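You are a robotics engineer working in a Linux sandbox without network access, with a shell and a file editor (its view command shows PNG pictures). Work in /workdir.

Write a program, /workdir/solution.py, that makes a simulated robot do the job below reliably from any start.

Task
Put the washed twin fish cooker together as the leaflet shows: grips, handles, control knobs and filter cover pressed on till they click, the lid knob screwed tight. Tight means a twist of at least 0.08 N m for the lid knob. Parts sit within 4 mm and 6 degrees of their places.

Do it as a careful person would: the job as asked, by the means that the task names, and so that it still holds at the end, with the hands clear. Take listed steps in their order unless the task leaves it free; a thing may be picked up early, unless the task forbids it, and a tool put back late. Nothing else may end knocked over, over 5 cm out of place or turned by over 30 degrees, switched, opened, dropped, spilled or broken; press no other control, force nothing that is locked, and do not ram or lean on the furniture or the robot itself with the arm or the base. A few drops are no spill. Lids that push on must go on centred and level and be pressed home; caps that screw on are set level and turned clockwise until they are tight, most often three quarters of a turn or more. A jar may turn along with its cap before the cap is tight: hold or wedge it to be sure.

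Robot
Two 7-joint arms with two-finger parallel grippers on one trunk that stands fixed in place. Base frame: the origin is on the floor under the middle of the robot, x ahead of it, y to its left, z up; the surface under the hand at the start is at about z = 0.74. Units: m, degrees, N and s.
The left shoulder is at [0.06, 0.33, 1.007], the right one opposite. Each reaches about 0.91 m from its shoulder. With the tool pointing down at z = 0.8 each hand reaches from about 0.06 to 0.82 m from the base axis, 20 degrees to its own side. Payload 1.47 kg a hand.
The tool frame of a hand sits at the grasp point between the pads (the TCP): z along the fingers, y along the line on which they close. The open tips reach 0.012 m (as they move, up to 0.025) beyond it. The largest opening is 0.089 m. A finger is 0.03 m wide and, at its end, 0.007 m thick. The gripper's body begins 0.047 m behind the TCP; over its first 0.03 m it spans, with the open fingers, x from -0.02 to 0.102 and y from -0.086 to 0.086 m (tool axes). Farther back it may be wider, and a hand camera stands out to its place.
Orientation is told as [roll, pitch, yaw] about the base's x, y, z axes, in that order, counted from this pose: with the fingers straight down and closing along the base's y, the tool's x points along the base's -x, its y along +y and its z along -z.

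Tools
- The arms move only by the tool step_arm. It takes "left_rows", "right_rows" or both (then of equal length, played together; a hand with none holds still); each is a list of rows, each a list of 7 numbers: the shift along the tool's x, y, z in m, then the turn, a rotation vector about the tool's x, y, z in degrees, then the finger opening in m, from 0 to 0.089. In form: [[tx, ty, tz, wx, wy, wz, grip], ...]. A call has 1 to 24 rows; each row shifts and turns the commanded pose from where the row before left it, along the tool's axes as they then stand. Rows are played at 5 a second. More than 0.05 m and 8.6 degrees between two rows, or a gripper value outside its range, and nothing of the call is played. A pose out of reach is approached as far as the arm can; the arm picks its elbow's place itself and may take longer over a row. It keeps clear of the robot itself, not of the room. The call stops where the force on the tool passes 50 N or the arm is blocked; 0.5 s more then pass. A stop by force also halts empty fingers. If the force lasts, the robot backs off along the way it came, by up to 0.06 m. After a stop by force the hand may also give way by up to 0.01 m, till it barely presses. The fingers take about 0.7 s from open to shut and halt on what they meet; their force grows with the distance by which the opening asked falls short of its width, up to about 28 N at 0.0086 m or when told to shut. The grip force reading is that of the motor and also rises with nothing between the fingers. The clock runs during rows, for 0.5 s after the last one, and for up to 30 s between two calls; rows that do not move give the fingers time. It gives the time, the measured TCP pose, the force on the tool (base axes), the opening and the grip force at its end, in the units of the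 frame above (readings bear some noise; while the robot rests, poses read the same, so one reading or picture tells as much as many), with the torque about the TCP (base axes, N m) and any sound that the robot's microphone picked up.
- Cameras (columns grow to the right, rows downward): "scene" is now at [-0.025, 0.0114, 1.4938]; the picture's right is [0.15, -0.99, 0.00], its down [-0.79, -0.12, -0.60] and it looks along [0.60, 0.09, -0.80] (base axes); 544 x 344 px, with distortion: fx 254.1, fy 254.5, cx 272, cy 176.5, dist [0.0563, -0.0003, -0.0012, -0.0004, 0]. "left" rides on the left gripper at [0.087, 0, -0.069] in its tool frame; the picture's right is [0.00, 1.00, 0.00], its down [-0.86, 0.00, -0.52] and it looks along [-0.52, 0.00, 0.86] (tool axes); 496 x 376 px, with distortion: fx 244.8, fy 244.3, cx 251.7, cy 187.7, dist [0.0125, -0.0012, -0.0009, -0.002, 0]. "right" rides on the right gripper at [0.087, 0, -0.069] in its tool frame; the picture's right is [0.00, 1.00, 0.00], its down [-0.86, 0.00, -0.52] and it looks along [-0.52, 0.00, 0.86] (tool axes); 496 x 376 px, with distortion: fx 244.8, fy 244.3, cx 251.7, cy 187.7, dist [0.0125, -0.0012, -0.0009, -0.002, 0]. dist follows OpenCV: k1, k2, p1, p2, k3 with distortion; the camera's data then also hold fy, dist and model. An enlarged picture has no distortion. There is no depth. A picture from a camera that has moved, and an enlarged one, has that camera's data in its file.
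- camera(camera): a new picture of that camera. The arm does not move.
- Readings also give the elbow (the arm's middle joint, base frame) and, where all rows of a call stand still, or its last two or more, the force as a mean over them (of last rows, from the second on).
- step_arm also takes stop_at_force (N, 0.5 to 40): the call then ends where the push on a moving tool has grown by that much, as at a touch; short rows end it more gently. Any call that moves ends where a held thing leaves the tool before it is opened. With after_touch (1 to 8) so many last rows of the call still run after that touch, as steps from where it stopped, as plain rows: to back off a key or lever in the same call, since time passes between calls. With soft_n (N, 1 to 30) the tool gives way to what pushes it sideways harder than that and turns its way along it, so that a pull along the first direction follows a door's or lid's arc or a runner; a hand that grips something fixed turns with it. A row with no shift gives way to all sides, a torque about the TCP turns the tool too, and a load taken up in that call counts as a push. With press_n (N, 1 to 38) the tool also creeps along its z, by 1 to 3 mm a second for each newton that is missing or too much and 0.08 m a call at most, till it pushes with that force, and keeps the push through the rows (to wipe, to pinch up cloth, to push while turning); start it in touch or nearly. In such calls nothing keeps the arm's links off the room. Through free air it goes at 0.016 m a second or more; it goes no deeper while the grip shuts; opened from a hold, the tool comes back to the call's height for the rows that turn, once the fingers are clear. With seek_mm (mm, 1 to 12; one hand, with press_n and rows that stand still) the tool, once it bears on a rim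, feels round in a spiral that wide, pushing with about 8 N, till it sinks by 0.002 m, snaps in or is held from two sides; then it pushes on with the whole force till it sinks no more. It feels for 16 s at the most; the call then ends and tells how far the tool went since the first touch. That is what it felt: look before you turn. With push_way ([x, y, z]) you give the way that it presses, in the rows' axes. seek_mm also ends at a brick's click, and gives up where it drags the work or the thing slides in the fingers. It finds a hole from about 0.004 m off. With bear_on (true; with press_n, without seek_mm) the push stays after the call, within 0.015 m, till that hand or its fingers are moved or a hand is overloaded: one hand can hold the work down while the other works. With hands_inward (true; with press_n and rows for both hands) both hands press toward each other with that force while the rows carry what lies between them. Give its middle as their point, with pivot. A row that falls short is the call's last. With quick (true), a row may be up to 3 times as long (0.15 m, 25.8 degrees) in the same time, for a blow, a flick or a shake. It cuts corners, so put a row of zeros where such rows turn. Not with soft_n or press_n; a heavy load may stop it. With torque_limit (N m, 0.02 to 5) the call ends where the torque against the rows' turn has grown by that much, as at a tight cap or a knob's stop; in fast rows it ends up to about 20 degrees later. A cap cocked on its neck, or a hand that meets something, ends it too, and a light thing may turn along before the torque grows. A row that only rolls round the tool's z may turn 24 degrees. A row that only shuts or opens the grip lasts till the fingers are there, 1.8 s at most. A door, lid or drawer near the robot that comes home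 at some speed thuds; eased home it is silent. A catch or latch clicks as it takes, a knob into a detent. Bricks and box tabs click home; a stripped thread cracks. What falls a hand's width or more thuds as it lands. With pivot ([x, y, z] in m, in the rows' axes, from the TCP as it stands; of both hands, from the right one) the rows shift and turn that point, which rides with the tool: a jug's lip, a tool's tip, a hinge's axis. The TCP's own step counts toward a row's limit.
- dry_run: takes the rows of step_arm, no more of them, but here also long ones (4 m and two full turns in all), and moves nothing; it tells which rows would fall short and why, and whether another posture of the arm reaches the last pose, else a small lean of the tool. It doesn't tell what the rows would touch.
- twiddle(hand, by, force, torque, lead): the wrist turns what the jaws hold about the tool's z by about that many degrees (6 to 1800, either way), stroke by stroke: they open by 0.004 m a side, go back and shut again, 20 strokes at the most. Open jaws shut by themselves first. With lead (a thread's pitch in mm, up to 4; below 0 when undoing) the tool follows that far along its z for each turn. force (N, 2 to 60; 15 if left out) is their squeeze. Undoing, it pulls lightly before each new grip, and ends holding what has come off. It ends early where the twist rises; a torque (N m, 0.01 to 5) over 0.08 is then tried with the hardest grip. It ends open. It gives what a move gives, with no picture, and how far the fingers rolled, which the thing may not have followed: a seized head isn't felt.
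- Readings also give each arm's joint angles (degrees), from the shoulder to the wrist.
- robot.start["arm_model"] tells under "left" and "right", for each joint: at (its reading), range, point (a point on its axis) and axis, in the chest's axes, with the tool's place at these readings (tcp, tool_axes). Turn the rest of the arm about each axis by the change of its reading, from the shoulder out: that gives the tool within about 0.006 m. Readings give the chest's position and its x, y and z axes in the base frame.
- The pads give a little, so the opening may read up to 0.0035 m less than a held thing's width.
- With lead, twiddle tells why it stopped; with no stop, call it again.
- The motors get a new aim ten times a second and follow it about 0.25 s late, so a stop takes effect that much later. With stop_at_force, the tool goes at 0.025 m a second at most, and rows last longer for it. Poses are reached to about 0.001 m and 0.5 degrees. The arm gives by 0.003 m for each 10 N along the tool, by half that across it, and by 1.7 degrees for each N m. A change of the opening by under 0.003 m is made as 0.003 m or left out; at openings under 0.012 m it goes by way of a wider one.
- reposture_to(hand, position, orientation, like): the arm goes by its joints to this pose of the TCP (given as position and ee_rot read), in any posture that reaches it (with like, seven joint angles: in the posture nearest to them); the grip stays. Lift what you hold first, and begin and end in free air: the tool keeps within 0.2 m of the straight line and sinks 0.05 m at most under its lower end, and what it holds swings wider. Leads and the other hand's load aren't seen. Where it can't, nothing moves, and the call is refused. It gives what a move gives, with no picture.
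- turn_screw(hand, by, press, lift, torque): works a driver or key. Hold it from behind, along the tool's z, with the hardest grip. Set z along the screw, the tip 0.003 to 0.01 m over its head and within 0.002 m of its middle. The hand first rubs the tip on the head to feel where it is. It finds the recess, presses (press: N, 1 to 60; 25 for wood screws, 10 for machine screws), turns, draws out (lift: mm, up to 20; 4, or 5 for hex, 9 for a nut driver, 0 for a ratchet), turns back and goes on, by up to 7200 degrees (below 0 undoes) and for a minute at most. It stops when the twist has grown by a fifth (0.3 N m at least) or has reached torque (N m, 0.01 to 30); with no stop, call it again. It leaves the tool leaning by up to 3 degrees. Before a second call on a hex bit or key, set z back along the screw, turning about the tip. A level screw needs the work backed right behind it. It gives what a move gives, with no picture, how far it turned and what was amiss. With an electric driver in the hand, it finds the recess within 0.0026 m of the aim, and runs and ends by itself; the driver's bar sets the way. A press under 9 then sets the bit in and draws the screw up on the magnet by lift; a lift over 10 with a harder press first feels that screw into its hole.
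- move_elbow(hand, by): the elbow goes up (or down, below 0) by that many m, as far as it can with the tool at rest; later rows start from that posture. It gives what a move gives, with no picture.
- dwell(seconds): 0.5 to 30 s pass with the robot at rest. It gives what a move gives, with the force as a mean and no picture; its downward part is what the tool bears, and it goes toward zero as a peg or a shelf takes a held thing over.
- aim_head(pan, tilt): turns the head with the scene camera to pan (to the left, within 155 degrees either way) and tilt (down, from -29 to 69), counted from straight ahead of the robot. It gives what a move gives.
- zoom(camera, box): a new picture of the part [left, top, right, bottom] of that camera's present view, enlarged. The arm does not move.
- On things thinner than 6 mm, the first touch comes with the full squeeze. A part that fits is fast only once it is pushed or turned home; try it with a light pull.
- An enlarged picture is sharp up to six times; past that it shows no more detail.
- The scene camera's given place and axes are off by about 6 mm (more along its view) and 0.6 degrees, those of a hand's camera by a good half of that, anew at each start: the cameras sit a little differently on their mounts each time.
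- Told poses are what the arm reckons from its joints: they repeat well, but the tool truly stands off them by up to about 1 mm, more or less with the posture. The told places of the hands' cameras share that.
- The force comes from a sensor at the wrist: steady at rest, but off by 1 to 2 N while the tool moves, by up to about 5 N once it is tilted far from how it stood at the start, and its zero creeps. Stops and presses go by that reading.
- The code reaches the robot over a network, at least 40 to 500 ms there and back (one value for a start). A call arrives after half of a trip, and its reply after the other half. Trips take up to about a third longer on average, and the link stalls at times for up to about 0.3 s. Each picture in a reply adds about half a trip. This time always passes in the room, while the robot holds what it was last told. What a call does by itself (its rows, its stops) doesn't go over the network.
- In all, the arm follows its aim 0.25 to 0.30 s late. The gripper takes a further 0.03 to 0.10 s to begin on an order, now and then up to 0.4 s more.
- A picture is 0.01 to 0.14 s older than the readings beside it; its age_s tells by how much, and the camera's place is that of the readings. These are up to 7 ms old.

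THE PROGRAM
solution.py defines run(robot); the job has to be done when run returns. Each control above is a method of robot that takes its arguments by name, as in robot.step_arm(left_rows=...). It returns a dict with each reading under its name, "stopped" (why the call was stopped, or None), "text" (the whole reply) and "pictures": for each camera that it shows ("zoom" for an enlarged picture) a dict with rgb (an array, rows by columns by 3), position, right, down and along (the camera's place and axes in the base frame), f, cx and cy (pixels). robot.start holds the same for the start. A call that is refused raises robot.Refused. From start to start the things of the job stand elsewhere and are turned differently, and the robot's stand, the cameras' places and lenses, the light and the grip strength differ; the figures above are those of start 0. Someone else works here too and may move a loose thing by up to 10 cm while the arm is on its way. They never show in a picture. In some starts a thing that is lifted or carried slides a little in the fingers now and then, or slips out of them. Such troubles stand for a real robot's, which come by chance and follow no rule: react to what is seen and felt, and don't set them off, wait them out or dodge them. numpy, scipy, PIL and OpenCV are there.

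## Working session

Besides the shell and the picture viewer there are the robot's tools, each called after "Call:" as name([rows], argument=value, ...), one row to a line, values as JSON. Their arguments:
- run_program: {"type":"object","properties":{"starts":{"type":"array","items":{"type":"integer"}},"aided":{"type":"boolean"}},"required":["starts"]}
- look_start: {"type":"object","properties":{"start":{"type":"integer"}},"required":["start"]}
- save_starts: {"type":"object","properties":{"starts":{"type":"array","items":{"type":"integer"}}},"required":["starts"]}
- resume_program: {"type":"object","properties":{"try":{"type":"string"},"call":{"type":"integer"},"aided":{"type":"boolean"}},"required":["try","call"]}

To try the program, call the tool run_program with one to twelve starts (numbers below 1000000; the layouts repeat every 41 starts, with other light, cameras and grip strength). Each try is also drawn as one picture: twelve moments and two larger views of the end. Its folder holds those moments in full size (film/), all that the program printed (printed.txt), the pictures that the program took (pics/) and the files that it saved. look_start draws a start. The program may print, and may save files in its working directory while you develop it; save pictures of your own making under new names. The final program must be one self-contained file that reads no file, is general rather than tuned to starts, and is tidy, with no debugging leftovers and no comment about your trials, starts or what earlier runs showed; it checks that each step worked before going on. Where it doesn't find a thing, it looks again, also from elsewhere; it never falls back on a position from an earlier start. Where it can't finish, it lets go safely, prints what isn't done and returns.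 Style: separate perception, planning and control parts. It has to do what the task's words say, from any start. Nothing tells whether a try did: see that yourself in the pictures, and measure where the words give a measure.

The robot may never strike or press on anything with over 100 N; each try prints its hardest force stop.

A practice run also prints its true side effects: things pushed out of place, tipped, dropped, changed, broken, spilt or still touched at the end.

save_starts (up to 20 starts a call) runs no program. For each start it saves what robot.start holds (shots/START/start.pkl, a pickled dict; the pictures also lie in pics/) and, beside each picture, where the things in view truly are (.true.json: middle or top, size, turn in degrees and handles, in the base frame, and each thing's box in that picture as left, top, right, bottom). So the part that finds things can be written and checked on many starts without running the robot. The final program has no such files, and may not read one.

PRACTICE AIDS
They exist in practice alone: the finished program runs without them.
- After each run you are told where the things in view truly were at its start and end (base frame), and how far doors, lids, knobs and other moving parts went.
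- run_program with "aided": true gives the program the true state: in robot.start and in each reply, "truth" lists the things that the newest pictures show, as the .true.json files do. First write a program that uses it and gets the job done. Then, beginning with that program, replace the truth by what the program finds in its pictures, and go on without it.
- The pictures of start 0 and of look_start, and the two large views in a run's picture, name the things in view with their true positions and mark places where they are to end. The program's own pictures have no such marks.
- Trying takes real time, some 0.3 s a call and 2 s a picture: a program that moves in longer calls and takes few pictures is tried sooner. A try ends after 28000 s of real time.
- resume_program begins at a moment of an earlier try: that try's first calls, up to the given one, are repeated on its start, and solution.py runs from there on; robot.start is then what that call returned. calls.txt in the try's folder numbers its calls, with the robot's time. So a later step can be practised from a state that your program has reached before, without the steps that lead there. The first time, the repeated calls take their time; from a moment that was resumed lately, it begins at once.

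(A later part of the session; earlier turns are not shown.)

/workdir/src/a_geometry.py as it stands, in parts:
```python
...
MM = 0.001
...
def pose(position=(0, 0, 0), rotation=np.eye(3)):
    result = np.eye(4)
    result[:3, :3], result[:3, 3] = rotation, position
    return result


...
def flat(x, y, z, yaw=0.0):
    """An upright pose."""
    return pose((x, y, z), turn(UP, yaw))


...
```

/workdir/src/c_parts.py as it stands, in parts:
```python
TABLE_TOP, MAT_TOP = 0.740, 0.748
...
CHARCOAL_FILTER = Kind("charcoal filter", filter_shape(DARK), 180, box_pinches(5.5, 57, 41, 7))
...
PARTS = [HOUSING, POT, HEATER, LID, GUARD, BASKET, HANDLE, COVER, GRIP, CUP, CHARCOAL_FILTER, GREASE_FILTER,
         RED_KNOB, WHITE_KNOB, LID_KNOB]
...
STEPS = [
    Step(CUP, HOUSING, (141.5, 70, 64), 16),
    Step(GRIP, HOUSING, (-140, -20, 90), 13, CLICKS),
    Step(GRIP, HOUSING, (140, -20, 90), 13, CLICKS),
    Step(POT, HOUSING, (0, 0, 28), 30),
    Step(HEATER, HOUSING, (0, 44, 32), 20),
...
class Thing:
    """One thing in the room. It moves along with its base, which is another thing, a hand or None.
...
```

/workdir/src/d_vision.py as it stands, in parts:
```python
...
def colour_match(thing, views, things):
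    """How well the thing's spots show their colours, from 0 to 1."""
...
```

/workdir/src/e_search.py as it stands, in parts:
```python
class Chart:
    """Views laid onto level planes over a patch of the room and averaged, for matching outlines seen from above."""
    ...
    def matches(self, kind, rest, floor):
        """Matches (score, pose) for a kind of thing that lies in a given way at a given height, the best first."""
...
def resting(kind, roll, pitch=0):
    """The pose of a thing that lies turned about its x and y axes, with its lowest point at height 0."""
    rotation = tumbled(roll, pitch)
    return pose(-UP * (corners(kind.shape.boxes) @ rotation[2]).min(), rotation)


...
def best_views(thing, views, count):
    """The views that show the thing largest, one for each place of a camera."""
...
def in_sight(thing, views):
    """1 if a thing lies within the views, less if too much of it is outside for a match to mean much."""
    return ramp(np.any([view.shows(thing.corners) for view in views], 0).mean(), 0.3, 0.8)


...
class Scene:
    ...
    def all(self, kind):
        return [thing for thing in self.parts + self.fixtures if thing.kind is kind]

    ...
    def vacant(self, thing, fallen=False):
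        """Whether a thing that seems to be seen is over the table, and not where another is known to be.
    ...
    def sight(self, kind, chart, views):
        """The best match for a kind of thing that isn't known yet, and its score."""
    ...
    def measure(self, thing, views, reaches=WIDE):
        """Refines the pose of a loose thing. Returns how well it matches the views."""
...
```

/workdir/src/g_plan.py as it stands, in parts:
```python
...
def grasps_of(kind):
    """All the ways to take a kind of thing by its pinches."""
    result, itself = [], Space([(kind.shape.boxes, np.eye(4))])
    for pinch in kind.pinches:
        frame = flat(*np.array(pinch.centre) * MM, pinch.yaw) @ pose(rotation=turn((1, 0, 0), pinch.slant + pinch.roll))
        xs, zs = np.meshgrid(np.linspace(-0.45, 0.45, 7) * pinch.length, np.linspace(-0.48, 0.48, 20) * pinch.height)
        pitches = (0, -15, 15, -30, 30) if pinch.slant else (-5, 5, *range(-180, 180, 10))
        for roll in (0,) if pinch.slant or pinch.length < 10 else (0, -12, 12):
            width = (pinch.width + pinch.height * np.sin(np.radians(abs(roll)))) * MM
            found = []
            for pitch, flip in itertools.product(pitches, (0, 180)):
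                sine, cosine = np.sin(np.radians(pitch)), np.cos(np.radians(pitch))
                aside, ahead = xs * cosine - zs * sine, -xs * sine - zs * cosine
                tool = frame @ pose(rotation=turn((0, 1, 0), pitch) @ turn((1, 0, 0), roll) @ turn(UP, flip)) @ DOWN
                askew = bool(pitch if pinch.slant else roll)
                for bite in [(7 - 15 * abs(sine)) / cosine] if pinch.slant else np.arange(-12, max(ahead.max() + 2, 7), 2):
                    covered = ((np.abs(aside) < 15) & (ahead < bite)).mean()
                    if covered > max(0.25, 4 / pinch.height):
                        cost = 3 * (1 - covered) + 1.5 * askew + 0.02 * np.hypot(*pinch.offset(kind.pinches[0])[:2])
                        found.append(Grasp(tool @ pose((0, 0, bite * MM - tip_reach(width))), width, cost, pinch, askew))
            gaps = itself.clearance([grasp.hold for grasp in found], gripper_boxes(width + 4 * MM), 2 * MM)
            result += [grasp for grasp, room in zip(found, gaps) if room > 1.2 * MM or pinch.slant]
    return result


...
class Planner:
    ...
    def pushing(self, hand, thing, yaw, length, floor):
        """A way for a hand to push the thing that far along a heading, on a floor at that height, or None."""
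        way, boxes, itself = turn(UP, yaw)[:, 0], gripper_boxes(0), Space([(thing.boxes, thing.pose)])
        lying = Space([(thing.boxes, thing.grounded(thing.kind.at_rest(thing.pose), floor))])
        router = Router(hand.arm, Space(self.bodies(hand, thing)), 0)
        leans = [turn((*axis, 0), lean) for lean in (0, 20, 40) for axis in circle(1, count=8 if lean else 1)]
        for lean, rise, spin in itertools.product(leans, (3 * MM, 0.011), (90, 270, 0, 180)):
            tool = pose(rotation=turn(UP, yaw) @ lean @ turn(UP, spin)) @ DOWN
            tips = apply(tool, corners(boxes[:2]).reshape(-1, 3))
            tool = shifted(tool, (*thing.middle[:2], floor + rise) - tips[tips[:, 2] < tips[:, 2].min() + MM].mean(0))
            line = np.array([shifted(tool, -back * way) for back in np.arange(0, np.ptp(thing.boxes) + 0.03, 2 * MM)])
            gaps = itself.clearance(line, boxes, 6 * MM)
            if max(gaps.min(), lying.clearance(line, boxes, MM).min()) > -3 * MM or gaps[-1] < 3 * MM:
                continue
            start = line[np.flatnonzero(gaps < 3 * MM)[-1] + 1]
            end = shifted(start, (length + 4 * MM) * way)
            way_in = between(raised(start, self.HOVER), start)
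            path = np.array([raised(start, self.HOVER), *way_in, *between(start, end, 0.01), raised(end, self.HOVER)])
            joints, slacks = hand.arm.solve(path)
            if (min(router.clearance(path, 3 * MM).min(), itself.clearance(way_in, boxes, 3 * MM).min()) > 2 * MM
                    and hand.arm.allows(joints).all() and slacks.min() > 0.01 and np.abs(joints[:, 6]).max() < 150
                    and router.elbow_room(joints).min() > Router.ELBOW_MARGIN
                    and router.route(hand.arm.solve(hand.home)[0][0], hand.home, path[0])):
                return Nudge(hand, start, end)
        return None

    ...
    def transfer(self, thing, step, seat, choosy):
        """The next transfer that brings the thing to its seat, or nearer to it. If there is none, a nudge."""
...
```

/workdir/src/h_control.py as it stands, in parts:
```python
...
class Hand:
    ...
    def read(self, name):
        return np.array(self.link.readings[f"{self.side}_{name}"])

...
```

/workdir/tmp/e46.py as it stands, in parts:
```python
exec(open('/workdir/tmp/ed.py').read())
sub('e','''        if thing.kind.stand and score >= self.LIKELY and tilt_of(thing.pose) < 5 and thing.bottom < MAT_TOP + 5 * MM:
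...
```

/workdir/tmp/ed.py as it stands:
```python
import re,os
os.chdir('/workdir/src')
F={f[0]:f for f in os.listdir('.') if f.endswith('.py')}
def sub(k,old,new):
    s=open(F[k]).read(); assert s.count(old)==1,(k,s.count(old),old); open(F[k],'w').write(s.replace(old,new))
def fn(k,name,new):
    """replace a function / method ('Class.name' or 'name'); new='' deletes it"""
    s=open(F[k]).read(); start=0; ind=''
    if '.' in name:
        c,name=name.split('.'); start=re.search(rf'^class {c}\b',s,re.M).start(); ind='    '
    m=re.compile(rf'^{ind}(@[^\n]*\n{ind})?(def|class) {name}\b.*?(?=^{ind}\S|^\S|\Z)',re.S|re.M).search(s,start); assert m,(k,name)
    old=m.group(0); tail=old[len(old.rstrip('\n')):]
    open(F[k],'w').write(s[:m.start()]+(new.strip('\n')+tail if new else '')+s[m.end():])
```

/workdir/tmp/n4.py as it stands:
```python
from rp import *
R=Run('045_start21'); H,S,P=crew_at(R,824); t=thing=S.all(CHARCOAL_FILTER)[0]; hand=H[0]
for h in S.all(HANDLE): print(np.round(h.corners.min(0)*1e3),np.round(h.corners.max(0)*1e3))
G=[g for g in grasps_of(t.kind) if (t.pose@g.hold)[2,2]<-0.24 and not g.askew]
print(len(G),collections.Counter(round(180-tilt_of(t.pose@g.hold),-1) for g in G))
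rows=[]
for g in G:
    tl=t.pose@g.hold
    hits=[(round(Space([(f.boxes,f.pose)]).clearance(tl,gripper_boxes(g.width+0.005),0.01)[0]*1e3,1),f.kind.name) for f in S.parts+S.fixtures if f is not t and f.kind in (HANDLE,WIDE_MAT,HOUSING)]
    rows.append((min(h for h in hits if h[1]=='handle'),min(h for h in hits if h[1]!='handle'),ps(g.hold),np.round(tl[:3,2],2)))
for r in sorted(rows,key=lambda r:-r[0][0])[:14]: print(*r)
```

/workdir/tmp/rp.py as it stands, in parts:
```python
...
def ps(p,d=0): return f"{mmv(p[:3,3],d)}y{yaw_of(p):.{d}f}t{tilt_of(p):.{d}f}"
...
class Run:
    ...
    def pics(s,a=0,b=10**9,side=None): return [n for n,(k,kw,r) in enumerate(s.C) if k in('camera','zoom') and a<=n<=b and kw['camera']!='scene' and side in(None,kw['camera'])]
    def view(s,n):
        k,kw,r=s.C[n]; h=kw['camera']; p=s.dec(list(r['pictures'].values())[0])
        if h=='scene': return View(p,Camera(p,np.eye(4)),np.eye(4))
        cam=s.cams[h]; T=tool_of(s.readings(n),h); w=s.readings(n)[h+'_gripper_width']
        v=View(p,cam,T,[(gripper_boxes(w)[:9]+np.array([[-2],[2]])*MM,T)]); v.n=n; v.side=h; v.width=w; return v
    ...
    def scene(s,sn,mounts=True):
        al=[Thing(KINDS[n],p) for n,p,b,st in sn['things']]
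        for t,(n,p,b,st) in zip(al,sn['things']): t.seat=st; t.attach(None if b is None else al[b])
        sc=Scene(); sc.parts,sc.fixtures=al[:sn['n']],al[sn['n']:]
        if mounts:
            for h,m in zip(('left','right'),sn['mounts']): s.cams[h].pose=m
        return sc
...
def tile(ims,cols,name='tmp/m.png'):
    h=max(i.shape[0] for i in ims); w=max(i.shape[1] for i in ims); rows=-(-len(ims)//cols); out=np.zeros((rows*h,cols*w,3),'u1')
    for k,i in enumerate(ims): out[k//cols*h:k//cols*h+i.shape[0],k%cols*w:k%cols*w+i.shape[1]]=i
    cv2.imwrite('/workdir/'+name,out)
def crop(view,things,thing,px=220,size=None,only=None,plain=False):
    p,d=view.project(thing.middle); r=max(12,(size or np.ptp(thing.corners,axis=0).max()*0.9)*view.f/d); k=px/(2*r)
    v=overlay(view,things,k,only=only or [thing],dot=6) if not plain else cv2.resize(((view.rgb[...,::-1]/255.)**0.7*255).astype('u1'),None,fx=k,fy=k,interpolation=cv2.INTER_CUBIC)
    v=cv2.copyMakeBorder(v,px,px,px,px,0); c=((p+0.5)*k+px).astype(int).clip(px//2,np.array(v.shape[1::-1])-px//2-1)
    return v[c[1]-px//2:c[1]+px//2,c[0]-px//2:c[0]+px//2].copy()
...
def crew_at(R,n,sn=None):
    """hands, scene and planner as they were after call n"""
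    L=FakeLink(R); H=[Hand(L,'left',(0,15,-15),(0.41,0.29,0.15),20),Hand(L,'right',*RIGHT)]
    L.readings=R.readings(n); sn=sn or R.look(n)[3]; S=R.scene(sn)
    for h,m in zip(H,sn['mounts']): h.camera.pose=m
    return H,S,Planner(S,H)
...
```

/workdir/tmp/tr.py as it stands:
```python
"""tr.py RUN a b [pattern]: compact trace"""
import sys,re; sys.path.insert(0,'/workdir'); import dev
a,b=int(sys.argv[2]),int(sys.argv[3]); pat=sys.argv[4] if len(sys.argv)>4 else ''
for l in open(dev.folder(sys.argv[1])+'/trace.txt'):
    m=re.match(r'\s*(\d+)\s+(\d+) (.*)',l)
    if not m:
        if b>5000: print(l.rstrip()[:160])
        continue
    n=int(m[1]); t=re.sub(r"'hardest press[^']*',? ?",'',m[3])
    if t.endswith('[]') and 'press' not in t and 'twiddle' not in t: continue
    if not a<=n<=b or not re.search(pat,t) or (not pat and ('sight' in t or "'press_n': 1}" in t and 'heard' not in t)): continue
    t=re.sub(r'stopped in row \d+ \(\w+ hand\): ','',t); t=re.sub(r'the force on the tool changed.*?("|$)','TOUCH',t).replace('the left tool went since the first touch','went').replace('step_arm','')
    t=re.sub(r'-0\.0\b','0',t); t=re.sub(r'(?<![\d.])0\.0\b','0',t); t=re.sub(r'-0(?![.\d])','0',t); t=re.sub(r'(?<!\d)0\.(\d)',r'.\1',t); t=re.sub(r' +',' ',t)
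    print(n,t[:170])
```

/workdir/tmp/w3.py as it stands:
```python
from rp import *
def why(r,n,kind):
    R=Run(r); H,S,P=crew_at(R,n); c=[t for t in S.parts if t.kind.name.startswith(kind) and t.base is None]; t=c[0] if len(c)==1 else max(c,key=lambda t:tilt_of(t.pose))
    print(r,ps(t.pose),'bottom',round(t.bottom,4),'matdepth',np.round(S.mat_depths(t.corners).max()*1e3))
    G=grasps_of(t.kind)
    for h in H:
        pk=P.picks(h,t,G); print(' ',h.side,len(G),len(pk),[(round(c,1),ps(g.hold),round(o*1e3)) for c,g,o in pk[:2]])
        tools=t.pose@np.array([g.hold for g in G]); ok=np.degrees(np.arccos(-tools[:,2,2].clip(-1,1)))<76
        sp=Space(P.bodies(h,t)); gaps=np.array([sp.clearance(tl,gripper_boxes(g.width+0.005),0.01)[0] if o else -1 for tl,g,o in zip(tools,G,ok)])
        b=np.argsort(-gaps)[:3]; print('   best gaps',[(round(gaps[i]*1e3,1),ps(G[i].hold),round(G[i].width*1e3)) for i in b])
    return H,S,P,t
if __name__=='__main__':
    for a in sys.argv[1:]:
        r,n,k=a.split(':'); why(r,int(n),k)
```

```bash
cd /workdir/tmp; export OMP_NUM_THREADS=1 OPENBLAS_NUM_THREADS=1; cat > e47.py <<'E'
exec(open('/workdir/tmp/ed.py').read())
sub('g','''                    if covered > max(0.25, 4 / pinch.height):
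''','''                    if covered > (0.3 if pinch.height < 10 and abs(sine) > 0.4 else max(0.25, 4 / pinch.height)):
''')
sub('g','''for lean in (0, 20, 40) for axis''','''for lean in (0, 20, 40, 58) for axis''')
E
python e47.py; cat > b4.py <<'E'
exec(open('/workdir/tmp/rp.py').read())
for k in PARTS: print(k.name,sorted({(p.height,p.length) for p in k.pinches}),len(grasps_of(k)))
R=Run('045_start21')
def plan(P,t,seat,step):
    t0=time.time()
    try:
        p=P.transfer(t,step,seat,True)
        print(type(p).__name__,p.hand.side,*((p.final,ps(p.grasp.hold),p.grasp.width,p.opening,ps(p.place)) if isinstance(p,Transfer) else (ps(p.start),ps(p.end))),round(time.time()-t0,1),flush=True); return p
    except Setback as e: print(e,time.time()-t0,flush=True)
H,S,P=crew_at(R,824); t=S.all(CHARCOAL_FILTER)[0]
step=STEPS[14]; seat=S.all(step.base)[0].pose@pose(np.array(step.seat)*MM)
p=plan(P,t,seat,step)
if p and not p.final:
    t.pose=p.place; plan(P,t,seat,step)
E
python b4.py
```

```text
housing [] 0
pot [(14, 30)] 40
heater [(30, 30)] 484
lid [(18, 30)] 149
guard [(24, 30)] 734
basket [(20, 30)] 481
handle [(16, 30), (18, 30), (22, 30)] 4506
filter cover [(12, 24), (12, 30)] 6552
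side grip [(23, 24), (24, 24), (24, 30)] 10636
drip cup [(18, 30)] 4840
charcoal filter [(7, 24), (7, 30)] 2736
grease filter [(7, 24), (7, 30)] 2736
red knob [(17, 4)] 2712
white knob [(17, 4)] 2712
lid knob [(13, 4), (15, 4)] 2444
Nudge left (521 -38 777)y-15t122 (615 -35 777)y-15t122 79.2Traceback (most recent call last):
  File "/workdir/tmp/b4.py", line 13, in <module>
    if p and not p.final:
                 ^^^^^^^
AttributeError: 'Nudge' object has no attribute 'final'
```

```bash
cd /workdir/tmp; export OMP_NUM_THREADS=1 OPENBLAS_NUM_THREADS=1; python w3.py "045_start21:824:charcoal"; sed -i 's/key=lambda r:-r\[0\]\[0\])\[:14\]/key=lambda r:-min(r[0][0],r[1][0]))[:10]/' n4.py; python n4.py
```

```text
045_start21 (559 -24 748)y-73t1 bottom 0.7476 matdepth 68.0
  left 2736 0 []
   best gaps [(np.float64(0.4), '(-3 0 28)y180t150', 41), (np.float64(0.4), '(-3 0 28)y-0t150', 41), (np.float64(0.2), '(13 0 28)y180t150', 41)]
  right 2736 0 []
   best gaps [(np.float64(-0.1), '(30 0 28)y-0t150', 41), (np.float64(-0.7), '(18 0 27)y-0t140', 41), (np.float64(-1.8), '(29 0 26)y-0t150', 41)]
[588. -26. 872.] [630.  96. 890.]
[482.  -9. 872.] [524. 112. 890.]
872 Counter({np.float64(70.0): 152, np.float64(60.0): 152, np.float64(50.0): 144, np.float64(40.0): 128, np.float64(30.0): 112, np.float64(10.0): 72, np.float64(20.0): 64, np.float64(0.0): 48})
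(np.float64(9.0), 'handle') (np.float64(0.4), 'wide mat') (-3 0 28)y180t150 [-0.16  0.49 -0.86]
(np.float64(7.2), 'handle') (np.float64(0.4), 'wide mat') (-3 0 28)y-0t150 [-0.16  0.49 -0.86]
(np.float64(10.0), 'handle') (np.float64(0.2), 'wide mat') (13 0 28)y180t150 [-0.16  0.49 -0.86]
(np.float64(7.5), 'handle') (np.float64(0.2), 'wide mat') (13 0 28)y-0t150 [-0.16  0.49 -0.86]
(np.float64(10.0), 'handle') (np.float64(-0.1), 'wide mat') (30 0 28)y180t150 [-0.16  0.49 -0.86]
(np.float64(10.0), 'handle') (np.float64(-0.1), 'wide mat') (30 0 28)y-0t150 [-0.16  0.49 -0.86]
(np.float64(10.0), 'handle') (np.float64(-0.7), 'wide mat') (18 0 27)y180t140 [-0.2   0.62 -0.76]
(np.float64(10.0), 'handle') (np.float64(-0.7), 'wide mat') (18 0 27)y-0t140 [-0.2   0.62 -0.76]
(np.float64(3.2), 'handle') (np.float64(-1.0), 'wide mat') (8 0 26)y180t160 [-0.11  0.33 -0.94]
(np.float64(3.2), 'handle') (np.float64(-1.0), 'wide mat') (8 0 26)y-0t160 [-0.11  0.33 -0.94]
```

```bash
cd /workdir/tmp; export OMP_NUM_THREADS=1 OPENBLAS_NUM_THREADS=1; sed -i 's/if covered > (0.3 if pinch.height < 10/if covered > (0.18 if pinch.height < 10/' ../src/g_plan.py; sed -i 's/^if p and not p.final:/if isinstance(p,Transfer) and not p.final:/; /^for k in PARTS/d' b4.py; python b4.py; python tr.py 045_start25 640 800 | cut -c1-200 | head -50
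```

```text
Nudge left (602 -58 774)y-28t140 (572 -42 774)y-28t140 62.1
641  gauge housing .56 (.1 0 0)[0 0 0]ERR(0 -1 0)y0t0/0
641  gauge pot .78 (0 0 0)[0 0 -.1]ERR(1 -1 0)y0t0/0 due (-1.1 .6 0)[0 0 -.1]
641  gauge basket .70 (-.1 -.1 0)[0 0 0]ERR(1 -1 0)y0t0/0 due (-.4 -1.2 0)[0 0 0]
641  gauge basket .66 (0 0 0)[0 0 0]ERR(1 0 0)y0t0/0 due (-.3 .8 0)[0 0 -.3]
641  gauge lid .80 (-.1 0 0)[0 0 .1]ERR(1 -1 -1)y0t0/0 due (-.9 .3 0)[0 0 -.1]
641  gauge grease filter .79 (.8 -.3 0)[0 0 0]ERR(0 0 0)y0t0/0 due (-1.7 .6 0)[0 0 -.1]
641  sits True .79 (.2 0 0)[0 0 0]
641 STEP 14 charcoal filter real 2258s
641  plan NUDGE left (673 788 771)y34t160 (692 760 771)y34t160 10.1s
663  HUNT .16 charcoal filter .01 (707 725 737)y89t7 ERR(-30 931 -11)y88t7/0 2s
693  HUNT .6 charcoal filter .46 (587 124 740)y3t0 ERR(-149 330 -8)y2t0/0 7s
707  HUNT .03 charcoal filter .33 (590 179 882)y1t0 ERR(-146 385 135)y0t0/0 3s
707  plan left FINAL hold (0 0 25)y-90t180 tilt 0 open 79/57 to (596 243 889)y-179t0 .2s
713  confirm charcoal filter .19 (593 182 882)y1t0 (2.7 2.5 0)[.1 -.1 .3] ERR(-143 388 135)y0t0/0
713  measure charcoal filter .19 (593 182 882)y1t0 (2.7 2.5 0)[.1 -.1 .3] ERR(-143 388 135)y0t0/0
713  measure charcoal filter .52 (491 156 748)y2t0 (.1 1.2 .3)[-.8 0 .3] ERR(-245 362 0)y1t0/0
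713 SETBACK no hand can take the charcoal filter where it lies
718  gauge housing .57 (-.3 .1 0)[0 0 0]ERR(0 -1 0)y0t0/0
718  gauge pot .76 (.2 .1 0)[0 0 0]ERR(1 -1 0)y0t0/0 due (-1.2 .4 0)[0 0 -.1]
718  gauge basket .70 (0 .1 0)[0 0 -.1]ERR(0 0 0)y0t0/0 due (-.4 -1.3 0)[0 0 0]
718  gauge basket .66 (0 .1 0)[0 0 -.1]ERR(0 0 0)y0t0/0 due (-.2 .7 0)[0 0 -.4]
718  gauge lid .81 (-.1 0 0)[0 0 -.1]ERR(1 0 -1)y0t0/0 due (-1.0 .1 0)[0 0 -.2]
732  HUNT .16 charcoal filter .48 (470 334 748)y92t19 ERR(-267 540 0)y-89t19/0 2s
747  HUNT .03 charcoal filter .39 (462 293 845)y91t0 ERR(-274 499 97)y-90t0/0 3s
747 SETBACK no hand can take the charcoal filter where it lies
752  gauge housing .54 (0 -.1 0)[0 0 0]ERR(0 -1 0)y0t0/0
752  gauge pot .70 (.1 -.1 0)[0 0 0]ERR(1 -1 0)y0t0/0 due (-1.3 .5 0)[0 0 -.1]
752  gauge basket .71 (.1 -.1 0)[0 0 0]ERR(0 -1 0)y0t0/0 due (-.5 -1.2 0)[0 0 0]
752  gauge basket .66 (.1 -.1 0)[0 0 0]ERR(0 0 0)y0t0/0 due (-.3 .8 0)[0 0 -.4]
752  gauge lid .82 (-.1 0 0)[0 0 0]ERR(1 -1 -1)y0t0/0 due (-1.0 .2 0)[0 0 -.2]
765  HUNT .16 charcoal filter .27 (463 295 835)y92t0 ERR(-273 501 88)y-89t0/0 3s
795  HUNT .6 charcoal filter .75 (735 -208 747)y1t0 ERR(-1 -2 -1)y0t0/0 7s
```

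```bash
cd /workdir/tmp; export OMP_NUM_THREADS=1 OPENBLAS_NUM_THREADS=1; python w3.py "045_start21:824:charcoal"; python tr.py 045_start25 0 60 | cut -c1-180 | head -40
```

```text
045_start21 (559 -24 748)y-73t1 bottom 0.7476 matdepth 68.0
  left 3040 0 []
   best gaps [(np.float64(2.1), '(-2 0 30)y180t150', 41), (np.float64(2.1), '(-2 0 30)y-0t150', 41), (np.float64(1.9), '(14 0 30)y180t150', 41)]
  right 3040 1 [(np.float64(5.2), '(31 0 30)y-0t150', 54)]
   best gaps [(np.float64(1.7), '(31 0 30)y-0t150', 41), (np.float64(0.8), '(19 0 29)y-0t140', 41), (np.float64(-0.1), '(30 0 28)y-0t150', 41)]
30  table .83 (646 255 710)y0t0
46  measure housing .51 (591 257 740)y-176t0 (-.4 -.4 1.2)[.2 -.1 -.1] ERR(-1 -1 0)y0t0/0
46  measure pot .87 (580 818 748)y94t0 (.5 -.5 .8)[-.3 -.2 0] ERR(0 0 0)y0t0/0
46  measure heater .61 (536 550 748)y-90t0 (-2.5 .8 .9)[.4 1.2 0] ERR(-1 0 0)y0t0/0
46  measure lid .81 (527 -48 748)y1t0 (0 0 .6)[-.1 0 0] ERR(1 0 -1)y0t0/0
46  measure guard .61 (532 -355 748)y82t0 (-.5 0 2.1)[.4 1.4 -.2] ERR(2 -3 0)y0t0/0
46  measure basket .55 (330 -26 748)y1t0 (.6 -.5 1.0)[-.1 -.2 0] ERR(1 0 0)y0t0/0
46  measure basket .56 (334 -247 748)y1t0 (-1.1 -.1 .5)[0 1.2 -.1] ERR(2 -1 0)y0t0/0
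46  measure handle .85 (758 -20 748)y2t0 (-.9 -.6 1.6)[-.2 .3 .1] ERR(0 -1 0)y1t0/0
46  measure handle .76 (696 -10 748)y-175t0 (-.7 -.4 3.2)[-.8 -.6 -.1] ERR(0 -2 0)y0t0/0
46  measure filter cover .74 (737 -287 748)y1t0 (-1.2 0 .9)[.3 -.6 .1] 
46  measure side grip .92 (357 381 740)y83t0 (.1 -.1 -1.1)[-1.3 .6 -.3] ERR(-1 1 0)y-1t0/0
46  measure side grip .86 (334 556 748)y151t0 (.7 .1 .3)[-1.7 -1.2 .1] ERR(-1 1 0)y-1t0/0
46  measure drip cup .63 (295 708 748)y151t0 (1.0 .3 -.2)[-.3 -1.4 .1] ERR(-1 1 0)y0t0/0
46  measure charcoal filter .21 (694 746 740)y93t0 (1.1 .1 -.1)[-.7 .1 -.8] ERR(-42 952 -8)y-88t0/0
46  measure grease filter .64 (734 -139 748)y1t0 (-.6 .3 6.6)[8.4 .1 .3] ERR(0 -3 0)y0t0/0
46  measure red knob .73 (365 746 748)y-66t0 (.3 .7 -1.4)[.2 -1.4 2.4] ERR(-1 1 1)y3t0/0
46  measure white knob .69 (290 909 745)y17t18 (-.5 .6 -1.1)[-.7 -.6 -2.4] ERR(0 1 0)y-3t18/21
46  measure lid knob .76 (697 -390 748)y2t0 (-1.5 -.1 0)[.1 2.8 1.2] 
46  measure housing .51 (591 256 740)y-176t0 (-.1 -.1 .3)[0 0 0] ERR(-1 -1 0)y0t0/0
46  measure pot .87 (581 818 748)y94t0 (.3 -.1 .1)[0 -.1 0] ERR(1 0 0)y0t0/0
46  measure heater .62 (537 550 748)y-90t0 (-.7 0 .3)[0 .1 0] ERR(-1 0 0)y0t0/0
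46  measure lid .82 (526 -48 748)y1t0 (.3 .8 .1)[0 0 0] ERR(0 0 0)y0t0/0
46  measure guard .58 (529 -355 748)y82t0 (-.4 -2.4 .4)[0 .1 .1] ERR(-1 -3 0)y0t0/0
46  measure basket .62 (328 -26 748)y1t0 (.4 .5 -.3)[0 0 .1] ERR(0 0 0)y0t0/0
46  measure basket .60 (332 -246 748)y1t0 (.3 .4 -.2)[0 0 .1] ERR(0 0 0)y0t0/0
46  measure handle .86 (758 -19 748)y1t0 (-.1 .6 .3)[0 0 .1] ERR(0 -1 0)y0t0/0
46  measure handle .76 (695 -9 748)y-175t0 (-.4 .4 .2)[0 0 0] ERR(-1 -1 0)y0t0/0
46  measure filter cover .73 (737 -284 748)y1t0 (-.4 1.2 .2)[0 0 0] 
46  measure side grip .92 (358 380 740)y84t0 (-.1 .1 0)[0 0 0] ERR(0 0 0)y0t0/0
46  measure side grip .86 (335 555 748)y151t0 (.1 -.1 -.1)[0 0 0] ERR(0 0 0)y-1t0/0
46  measure drip cup .65 (296 707 748)y151t0 (.2 -.1 -.1)[0 0 .4] ERR(0 0 -1)y0t0/0
46  measure charcoal filter .24 (694 746 740)y94t0 (-.3 -.5 0)[0 0 .4] ERR(-42 952 -8)y-87t0/0
46  measure grease filter .67 (733 -137 748)y1t0 (-.5 .4 -.2)[0 0 -.1] ERR(-1 -1 0)y0t0/0
46  measure red knob .75 (366 745 748)y-67t0 (-.2 .1 -.2)[0 0 .3] ERR(0 0 1)y2t0/0
46  measure white knob .70 (291 909 745)y17t18 (.9 -.1 -.5)[.1 .1 .4] ERR(1 1 0)y-3t18/21
46  measure lid knob .78 (695 -388 748)y3t0 (-.3 0 .1)[0 0 1.1] 
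46  table .85 (646 256 709)y0t0
46  mount left (2.6 -1.7 2.3)[0 .2 -.2]
46  mount right (7.2 -1.6 -2.3)[.3 -.2 .3]
```

```bash
cd /workdir/tmp; export OMP_NUM_THREADS=1 OPENBLAS_NUM_THREADS=1; grep -n -i "charcoal" ../runs/045_start25/trace.txt | head -5 | cut -c1-200; cat > b5.py <<'E'
exec(open('/workdir/tmp/rp.py').read())
R=Run('045_start25'); print([(l[0],l[1]) for l in R.looks[:6]])
tag,n,vs,sn=[l for l in R.looks if l[1]<=46][-1]; S=R.scene(sn); t=S.all(CHARCOAL_FILTER)[0]
V=[R.view(i) for i in R.pics(0,32)]
false=t.pose; true=flat(0.736,-0.207,0.748,1); ims=[]
for pl in (false,true):
    t.pose=pl; B=best_views(t,V,4); print([ (v.n,v.whole) for v in B])
    ims+=[crop(v,S.parts,t,350,0.09) for v in B]
    print(S.measure(t,B),ps(t.pose),in_sight(t,B),colour_match(t,B,S.parts))
tile(ims,4)
S.parts.remove(t)
chart=Chart([v for v in V if v.whole],(0.1,-0.65),(1.0,1.05),3*MM)
for floor in (MAT_TOP,TABLE_TOP):
    print([(round(s,2),ps(p)) for s,p in chart.matches(CHARCOAL_FILTER,resting(CHARCOAL_FILTER,0),floor) if S.vacant(Thing(CHARCOAL_FILTER,p))][:12])
th,sc=S.sight(CHARCOAL_FILTER,chart,V); print(ps(th.pose),sc)
E
python b5.py; sed -n '/^class Chart/,/^class Scene/p' ../src/e_search.py
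```

```text
15:  30    32   sight charcoal filter 0.72 (693 746 740)y94t1 1.9s
37:  46    86   measure charcoal filter 0.21 (694 746 740)y93t0 (1.1 0.1 -0.1)[-0.7 0.1 -0.8] ERR(-42 952 -8)y-88t0/0
55:  46    86   measure charcoal filter 0.24 (694 746 740)y94t0 (-0.3 -0.5 0.0)[-0.0 0.0 0.4] ERR(-42 952 -8)y-87t0/0
387: 641  1100 STEP 14 charcoal filter real 2258s
389: 663  1137   HUNT 0.16 charcoal filter 0.01 (707 725 737)y89t7 ERR(-30 931 -11)y88t7/0 2s
[('measure housing', 46), ('measure pot', 46), ('measure heater', 46), ('measure lid', 46), ('measure guard', 46), ('measure basket', 46)]
[(26, False), (29, True)]
0.718488019828995 (694 746 740)y94t0 1.0 0.75
[(5, False), (8, False), (10, True), (19, True)]
0.6387571869823632 (735 -206 748)y2t0 1.0 0.9814814814814815
[(np.float64(1.82), '(736 -209 748)y0t0'), (np.float64(1.27), '(529 940 748)y8t0'), (np.float64(1.15), '(691 745 748)y93t0'), (np.float64(1.1), '(691 763 748)y93t0'), (np.float64(1.08), '(580 943 748)y0t0'), (np.float64(1.04), '(619 946 748)y0t0'), (np.float64(1.02), '(511 937 748)y8t0'), (np.float64(1.02), '(637 946 748)y0t0'), (np.float64(0.99), '(562 -419 748)y169t0'), (np.float64(0.99), '(688 784 748)y93t0'), (np.float64(0.98), '(469 496 748)y0t0'), (np.float64(0.98), '(688 802 748)y93t0')]
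[(np.float64(1.91), '(736 -209 740)y0t0'), (np.float64(1.66), '(754 -287 740)y93t0'), (np.float64(1.6), '(721 -287 740)y93t0'), (np.float64(1.35), '(733 -137 740)y0t0'), (np.float64(1.25), '(529 943 740)y0t0'), (np.float64(1.13), '(694 748 740)y93t0'), (np.float64(1.1), '(691 766 740)y93t0'), (np.float64(1.06), '(580 946 740)y0t0'), (np.float64(1.04), '(634 907 740)y8t0'), (np.float64(1.04), '(529 901 740)y0t0'), (np.float64(1.02), '(622 949 740)y0t0'), (np.float64(1.01), '(637 949 740)y0t0')]
(735 -208 747)y1t3 0.7466431131319162
class Chart:
    """Views laid onto level planes over a patch of the room and averaged, for matching outlines seen from above."""

    def __init__(self, views, low, high, cell):
        self.views, self.low, self.cell = views, np.array(low, float), cell
        self.shape = tuple(fft.next_fast_len(int(n)) for n in (np.array(high) - low) / cell)
        self.features = [self._features(view) for view in views]
        self.spectra = {}

    def _features(self, view):
        """For each pixel the doubled heading of its edge and its colour classes, times its weight, and the weight."""
        cell = self.cell * view.f / (view.eye[2] - MAT_TOP)
        image = cv2.GaussianBlur(view.smooth, (0, 0), max(0.3 * cell - 0.5, 0.1))
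        slopes = np.stack([cv2.Sobel(image, -1, *order) for order in ((1, 0), (0, 1))], -1) / 8
        energy = (slopes ** 2).sum(-1)
        level = unit(view.gradient(np.indices(view.size).T[:, :, None], slopes)[..., :2]) @ (1, 1j)
        edges = (level ** 2 * energy).mean(2) / (energy.mean(2) + max(0.7, 4 * np.median(energy)))
        weight = np.zeros(view.size[::-1], np.float32)
        weight[3:-3, 3:-3] = 1
        for boxes, place in view.blockers:
            for pixels, depths in zip(*view.project(apply(place, corners(boxes)))):
                if depths.min() > 0.01:
                    cv2.fillConvexPoly(weight, cv2.convexHull(pixels.astype(np.int32)), 0)
        rays = unit(np.dstack([np.indices(view.size).T - view.centre, np.full_like(weight, view.f)]))
        weight = cv2.erode(weight, np.ones((7, 7))) * np.maximum(-rays @ view.pose[2, :3], 0) ** 3
        layers = np.dstack([2.5 * edges.real, 2.5 * edges.imag, colour_classes(view.rgb, view.white), np.ones_like(weight)])
        return cv2.GaussianBlur((layers * weight[..., None]).astype(np.float32), (0, 0), 0.8 * cell)

    def level(self, z):
        """The mean features on the plane at that height: edges first, then the colour classes."""
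        total = 0
        for view, features in zip(self.views, self.features):
            to_room = np.array([[0, self.cell, self.low[0]], [self.cell, 0, self.low[1]], [0, 0, z]])
            to_room[:, 2] -= view.eye
            warp = view.pinhole @ view.pose[:3, :3].T @ to_room
            total = total + cv2.warpPerspective(features, warp, self.shape[::-1], flags=cv2.INTER_LINEAR | cv2.WARP_INVERSE_MAP)
        mean = total[..., :-1] / (total[..., -1:] + 0.1)
        return [mean[..., 0] + 1j * mean[..., 1], *mean[..., 2:].transpose(2, 0, 1)]

    def matches(self, kind, rest, floor):
        """Matches (score, pose) for a kind of thing that lies in a given way at a given height, the best first."""
        points, weights, layers = template(kind.shape, rest)
        heights = MAT_TOP + np.round((points[:, 2] + floor - MAT_TOP) / (8 * MM)) * 8 * MM
        radius = np.linalg.norm(points[:, :2], axis=1).max()
        span = kind.yaws or (0, kind.period if abs(rest[2, 2]) > 0.99 else 360)
        yaws = np.arange(*span, min(np.degrees(1.7 * self.cell / radius), 12))
        best, best_yaw = np.full(self.shape, -np.inf), np.zeros(self.shape)
        for yaw in yaws:
            spin = np.exp(1j * np.radians(yaw))
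            cells = points[:, :2] @ (1, 1j) * spin / self.cell
            cells = np.round([cells.real, cells.imag]).astype(int) % np.array(self.shape)[:, None]
            spectrum = 0
            for z, layer in set(zip(heights, layers)):
                chosen = (heights == z) & (layers == layer)
                stamp = np.zeros(self.shape, np.complex64)
                np.add.at(stamp, tuple(cells[:, chosen]), weights[chosen] * (1 if layer else spin ** 2))
                if (z, layer) not in self.spectra:
                    self.spectra[z, layer] = fft.fft2(self.level(z)[layer])
                spectrum = spectrum + self.spectra[z, layer] * fft.fft2(stamp).conj()
            score = fft.ifft2(spectrum).real
            best_yaw[score > best], best = yaw, np.maximum(best, score)
        peaks = np.argwhere(best == cv2.dilate(best, np.ones((7, 7))))
        peaks = peaks[np.argsort(-best[tuple(peaks.T)])[:60]]
        return [(best[tuple(peak)], flat(*(self.low + peak * self.cell), floor, best_yaw[tuple(peak)]) @ rest) for peak in peaks]


def resting(kind, roll, pitch=0):
    """The pose of a thing that lies turned about its x and y axes, with its lowest point at height 0."""
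    rotation = tumbled(roll, pitch)
    return pose(-UP * (corners(kind.shape.boxes) @ rotation[2]).min(), rotation)


def template(shape, rest):
    """The edge points and spots that show from above, their weights and their layers in a chart."""
    points, weights = [], []
    for eye in itertools.product((-0.08, 0.08), (-0.08, 0.08), (0.6,)):
        rows, local = showing_edges(shape, apply(inverse(rest), eye))[:2]
        points.append(apply(rest, local))
        weights.append(-((rows[:, 3:6] @ rest[:2, :3].T @ (1, 1j)) ** 2))
    points, weights = np.vstack(points), np.concatenate(weights)
    bands = np.round(points[:, 2] / 0.015).astype(int)
    keep = np.bincount(bands - bands.min(), np.abs(weights))[bands - bands.min()] > 0.015 * np.abs(weights).sum()
    points, weights = points[keep], weights[keep] / np.abs(weights[keep]).sum()
    spots = np.full(len(shape.spots), 0.5 / max(len(shape.spots), 1))
    return (np.vstack([points, apply(rest, shape.spots)]), np.r_[weights, spots],
            np.r_[np.zeros(len(points), int), 1 + shape.colours])


def best_views(thing, views, count):
    """The views that show the thing largest, one for each place of a camera."""
    def size(view):
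        return view.shows(thing.corners).mean() * view.f / np.linalg.norm(thing.middle - view.eye)
    chosen = []
    for view in sorted(views, key=size, reverse=True):
        if len(chosen) < count and size(view) > 0 and all(np.linalg.norm(view.eye - v.eye) > 0.01 for v in chosen):
            chosen.append(view)
    return chosen


def in_sight(thing, views):
    """1 if a thing lies within the views, less if too much of it is outside for a match to mean much."""
    return ramp(np.any([view.shows(thing.corners) for view in views], 0).mean(), 0.3, 0.8)


def turn_to_pointer(knob, views, things):
    """Turns a knob's pose to the bar on its top, which is less red than either knob."""
    def redness(view, x, y):
        points = apply(knob.pose, np.dstack([x, y, np.full_like(x, 17.4)]) * MM)
        shown = view.shows(points.reshape(-1, 3), [thing for thing in things if thing is not knob])
        return view.sample(view.smooth[..., 0], view.project(points)[0]), shown.reshape(x.shape)

    angles, radii = np.meshgrid(np.radians(np.arange(0, 360, 2)), np.linspace(4.5, 11.5, 15))
    total = np.zeros(angles.shape[1])
    for view in views:
        red, shown = redness(view, radii * np.sin(angles), -radii * np.cos(angles))
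        total += np.median((np.minimum(np.roll(red, 11, 1), np.roll(red, -11, 1)) - red).clip(0) * shown, 0)
    total = sum(np.roll(total, steps) for steps in range(-3, 4))
    knob.pose = knob.pose @ flat(0, 0, 0, np.degrees(angles[0, total.argmax()]))

    across, along = np.meshgrid(np.linspace(-3.2, 3.2, 33), radii[:, 0])
    for _ in range(3):
        slopes, weights = [0.0], [1e-9]
        for view in views:
            red, shown = redness(view, across, -along)
            lack = np.minimum(red[:, :4].max(1), red[:, -4:].max(1))[:, None] - red
            depths = lack.max(1, keepdims=True).clip(1)
            bar, trust = ramp(lack / depths, 0.2, 0.5), shown.all(1) * ramp(depths[:, 0] / np.median(depths), 0.3, 0.7)
            if trust.sum() > 6:
                slopes.append(np.polyfit(along[:, 0], (bar * across).sum(1) / (bar.sum(1) + 1e-9), 1, w=trust)[0])
                weights.append(trust.sum() ** 3 * min(view.f * MM / np.linalg.norm(view.eye - knob.middle), 5) ** 2)
        knob.pose = knob.pose @ flat(0, 0, 0, np.degrees(np.arctan(np.average(slopes, weights=weights))))


def mark_evidence(mark, views, things):
    """Above 0 if the views show the mark, below 0 if they should and don't, 0 if none of them faces it."""
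    fit({mark: doubt(0.7, 0.7, 1, 2)}, views, things, (2, 1.5, 1))
    total = 0.0
    for view in views:
        edges = Edges(mark, view, things)
        if len(edges.local) > 3:
            facing = ramp(edges.faces @ unit(apply(inverse(mark.pose), view.eye)), 0.15, 0.6)
            total += facing @ (edges.measure(MM)[3] - 0.3) / len(mark.kind.shape.rows)
    return total


class Scene:
```

View /workdir/tmp/m.png

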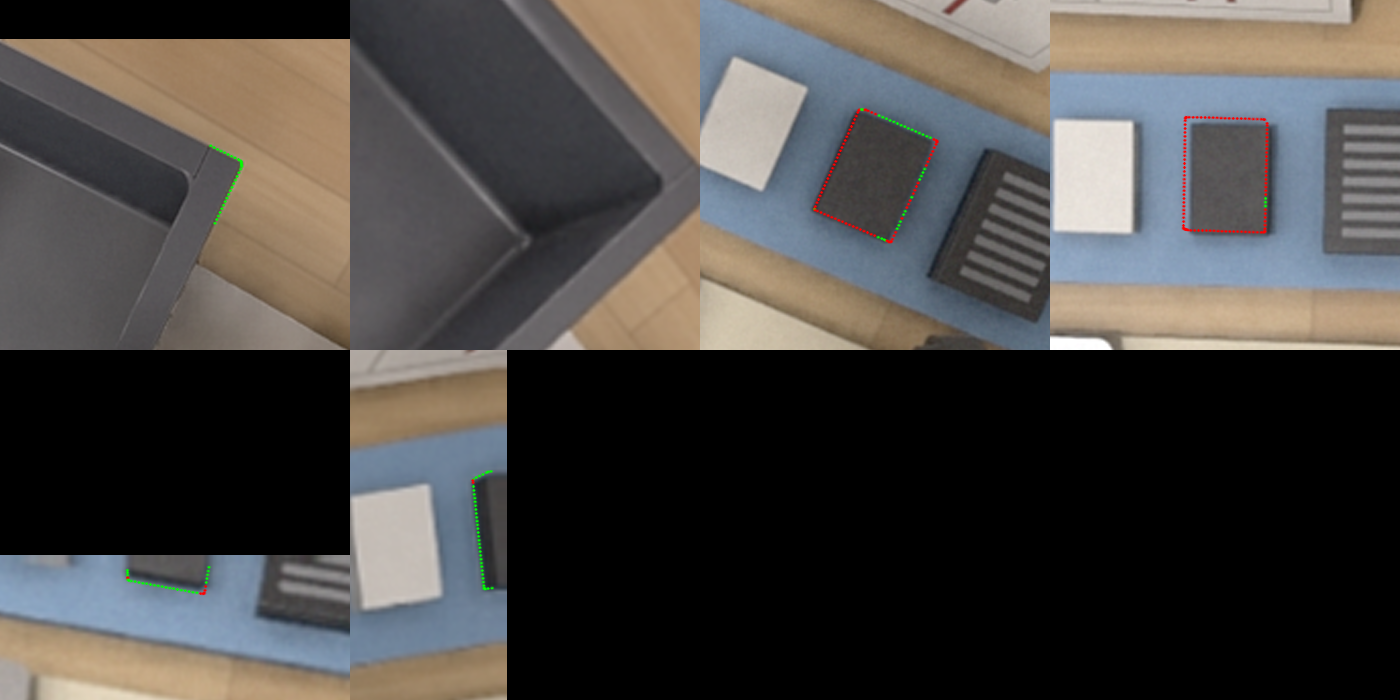

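```bash
cd /workdir/tmp; export OMP_NUM_THREADS=1 OPENBLAS_NUM_THREADS=1; sed -n '/    def shows/,/    def /p' ../src/d_vision.py; grep -n "in_sight" ../src/*.py ../devhooks.py; cat hr.py; grep -n "def showing_through" -A16 ../src/d_vision.py; grep -n "see_through\|opaque\|solid" ../src/*.py | head
```

```text
    def shows(self, points, others=()):
        """Which points are in the picture and behind nothing."""
        pixels, depths = self.project(points)
        result = self.inside(pixels) & (depths > 0.02)
        for boxes, place in self.blockers + [(thing.boxes, thing.pose) for thing in others]:
            back = inverse(place)
            result[result] = ~hidden(apply(back, points[result]), apply(back, self.eye), boxes)
        return result

    def sample(self, image, pixels):
../src/e_search.py:102:def in_sight(thing, views):
../src/e_search.py:234:                score = self.score(thing, support[thing], close) * (kind.fixed or in_sight(thing, close))
../src/e_search.py:273:                score = self.measure_fallen(thing, close) * in_sight(thing, close)
"""hr.py RUN:call ... : replay the hunt whose prehunt look is at that call"""
from rp import *
def replay(R,n,verbose=True):
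    tag,m,vs,sn=[l for l in R.looks if l[1]==n and l[0].startswith('prehunt')][0]; _,radius,name=tag.split(' ',2)
    after=[l for l in R.looks if l[1]==n and l[0].startswith('hunt')][0][3]
    S=R.scene(sn); V=[R.view(v[0]) for v in vs]
    i=max([i for i,t in enumerate(S.parts) if t.kind.name==name],key=lambda i:np.abs(after['things'][i][1]-sn['things'][i][1]).sum()); t=S.parts[i]
    if t.base is not None: t.attach(None)
    t0=time.time(); s=S.refind(t,V,float(radius),True); old=Thing(t.kind,after['things'][i][1])
    return f"{R.start}:{n} {radius} {name} {s:.2f} {ps(t.pose)} {terr(t,R.truth(n))} | old {terr(old,R.truth(n))} {time.time()-t0:.0f}s"
if __name__=='__main__':
    for a in sys.argv[1:]:
        r,n=a.split(':'); print(replay(Run(r),int(n)),flush=True)
291:def showing_through(thing, views, things):
292-    """The share of the edges that still show although the thing should hide them."""
293-    others, trusts = [other for other in things if other is not thing], [np.zeros(8 * len(views))]
294-    for other, view in itertools.product(others, views):
295-        if Space([(other.hull, other.pose)]).distance(thing.middle) < 0.06:
296-            edges = Edges(other, view, others)
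297-            behind = ~view.shows(apply(other.pose, edges.local), [thing])
298-            if behind.any():
299-                trusts.append(edges.measure(MM)[3][behind])
300-    return np.concatenate(trusts).mean() if views else 0.0
../src/b_shape.py:64:        self.solid(x0, x1, y0, y1, z0, z1)
../src/b_shape.py:69:            self.solid(x - a * diameter, x + a * diameter, y - b * diameter, y + b * diameter, z0, z1)
../src/b_shape.py:85:            self.solid(*np.c_[np.minimum(a, b) - 0.35 * diameter, np.maximum(a, b) + 0.35 * diameter].ravel())
../src/b_shape.py:91:    def solid(self, x0, x1, y0, y1, z0, z1):
../src/b_shape.py:105:            self.solid(*box, z0, z1)
../src/c_parts.py:14:    s.solid(-120, 120, -100, 100, 0, 14)
../src/c_parts.py:27:    s.solid(120, 162, 44, 96, 62, 64)
../src/c_parts.py:38:    s.solid(-109, 109, -89, 89, 0, 3)
../src/c_parts.py:46:    s.solid(-64.6, 64.6, 64.6, 112, 63, 82.4)
../src/c_parts.py:55:        s.solid(side * 82 - 2, side * 82 + 2, -60, -50, 0, 8)
```

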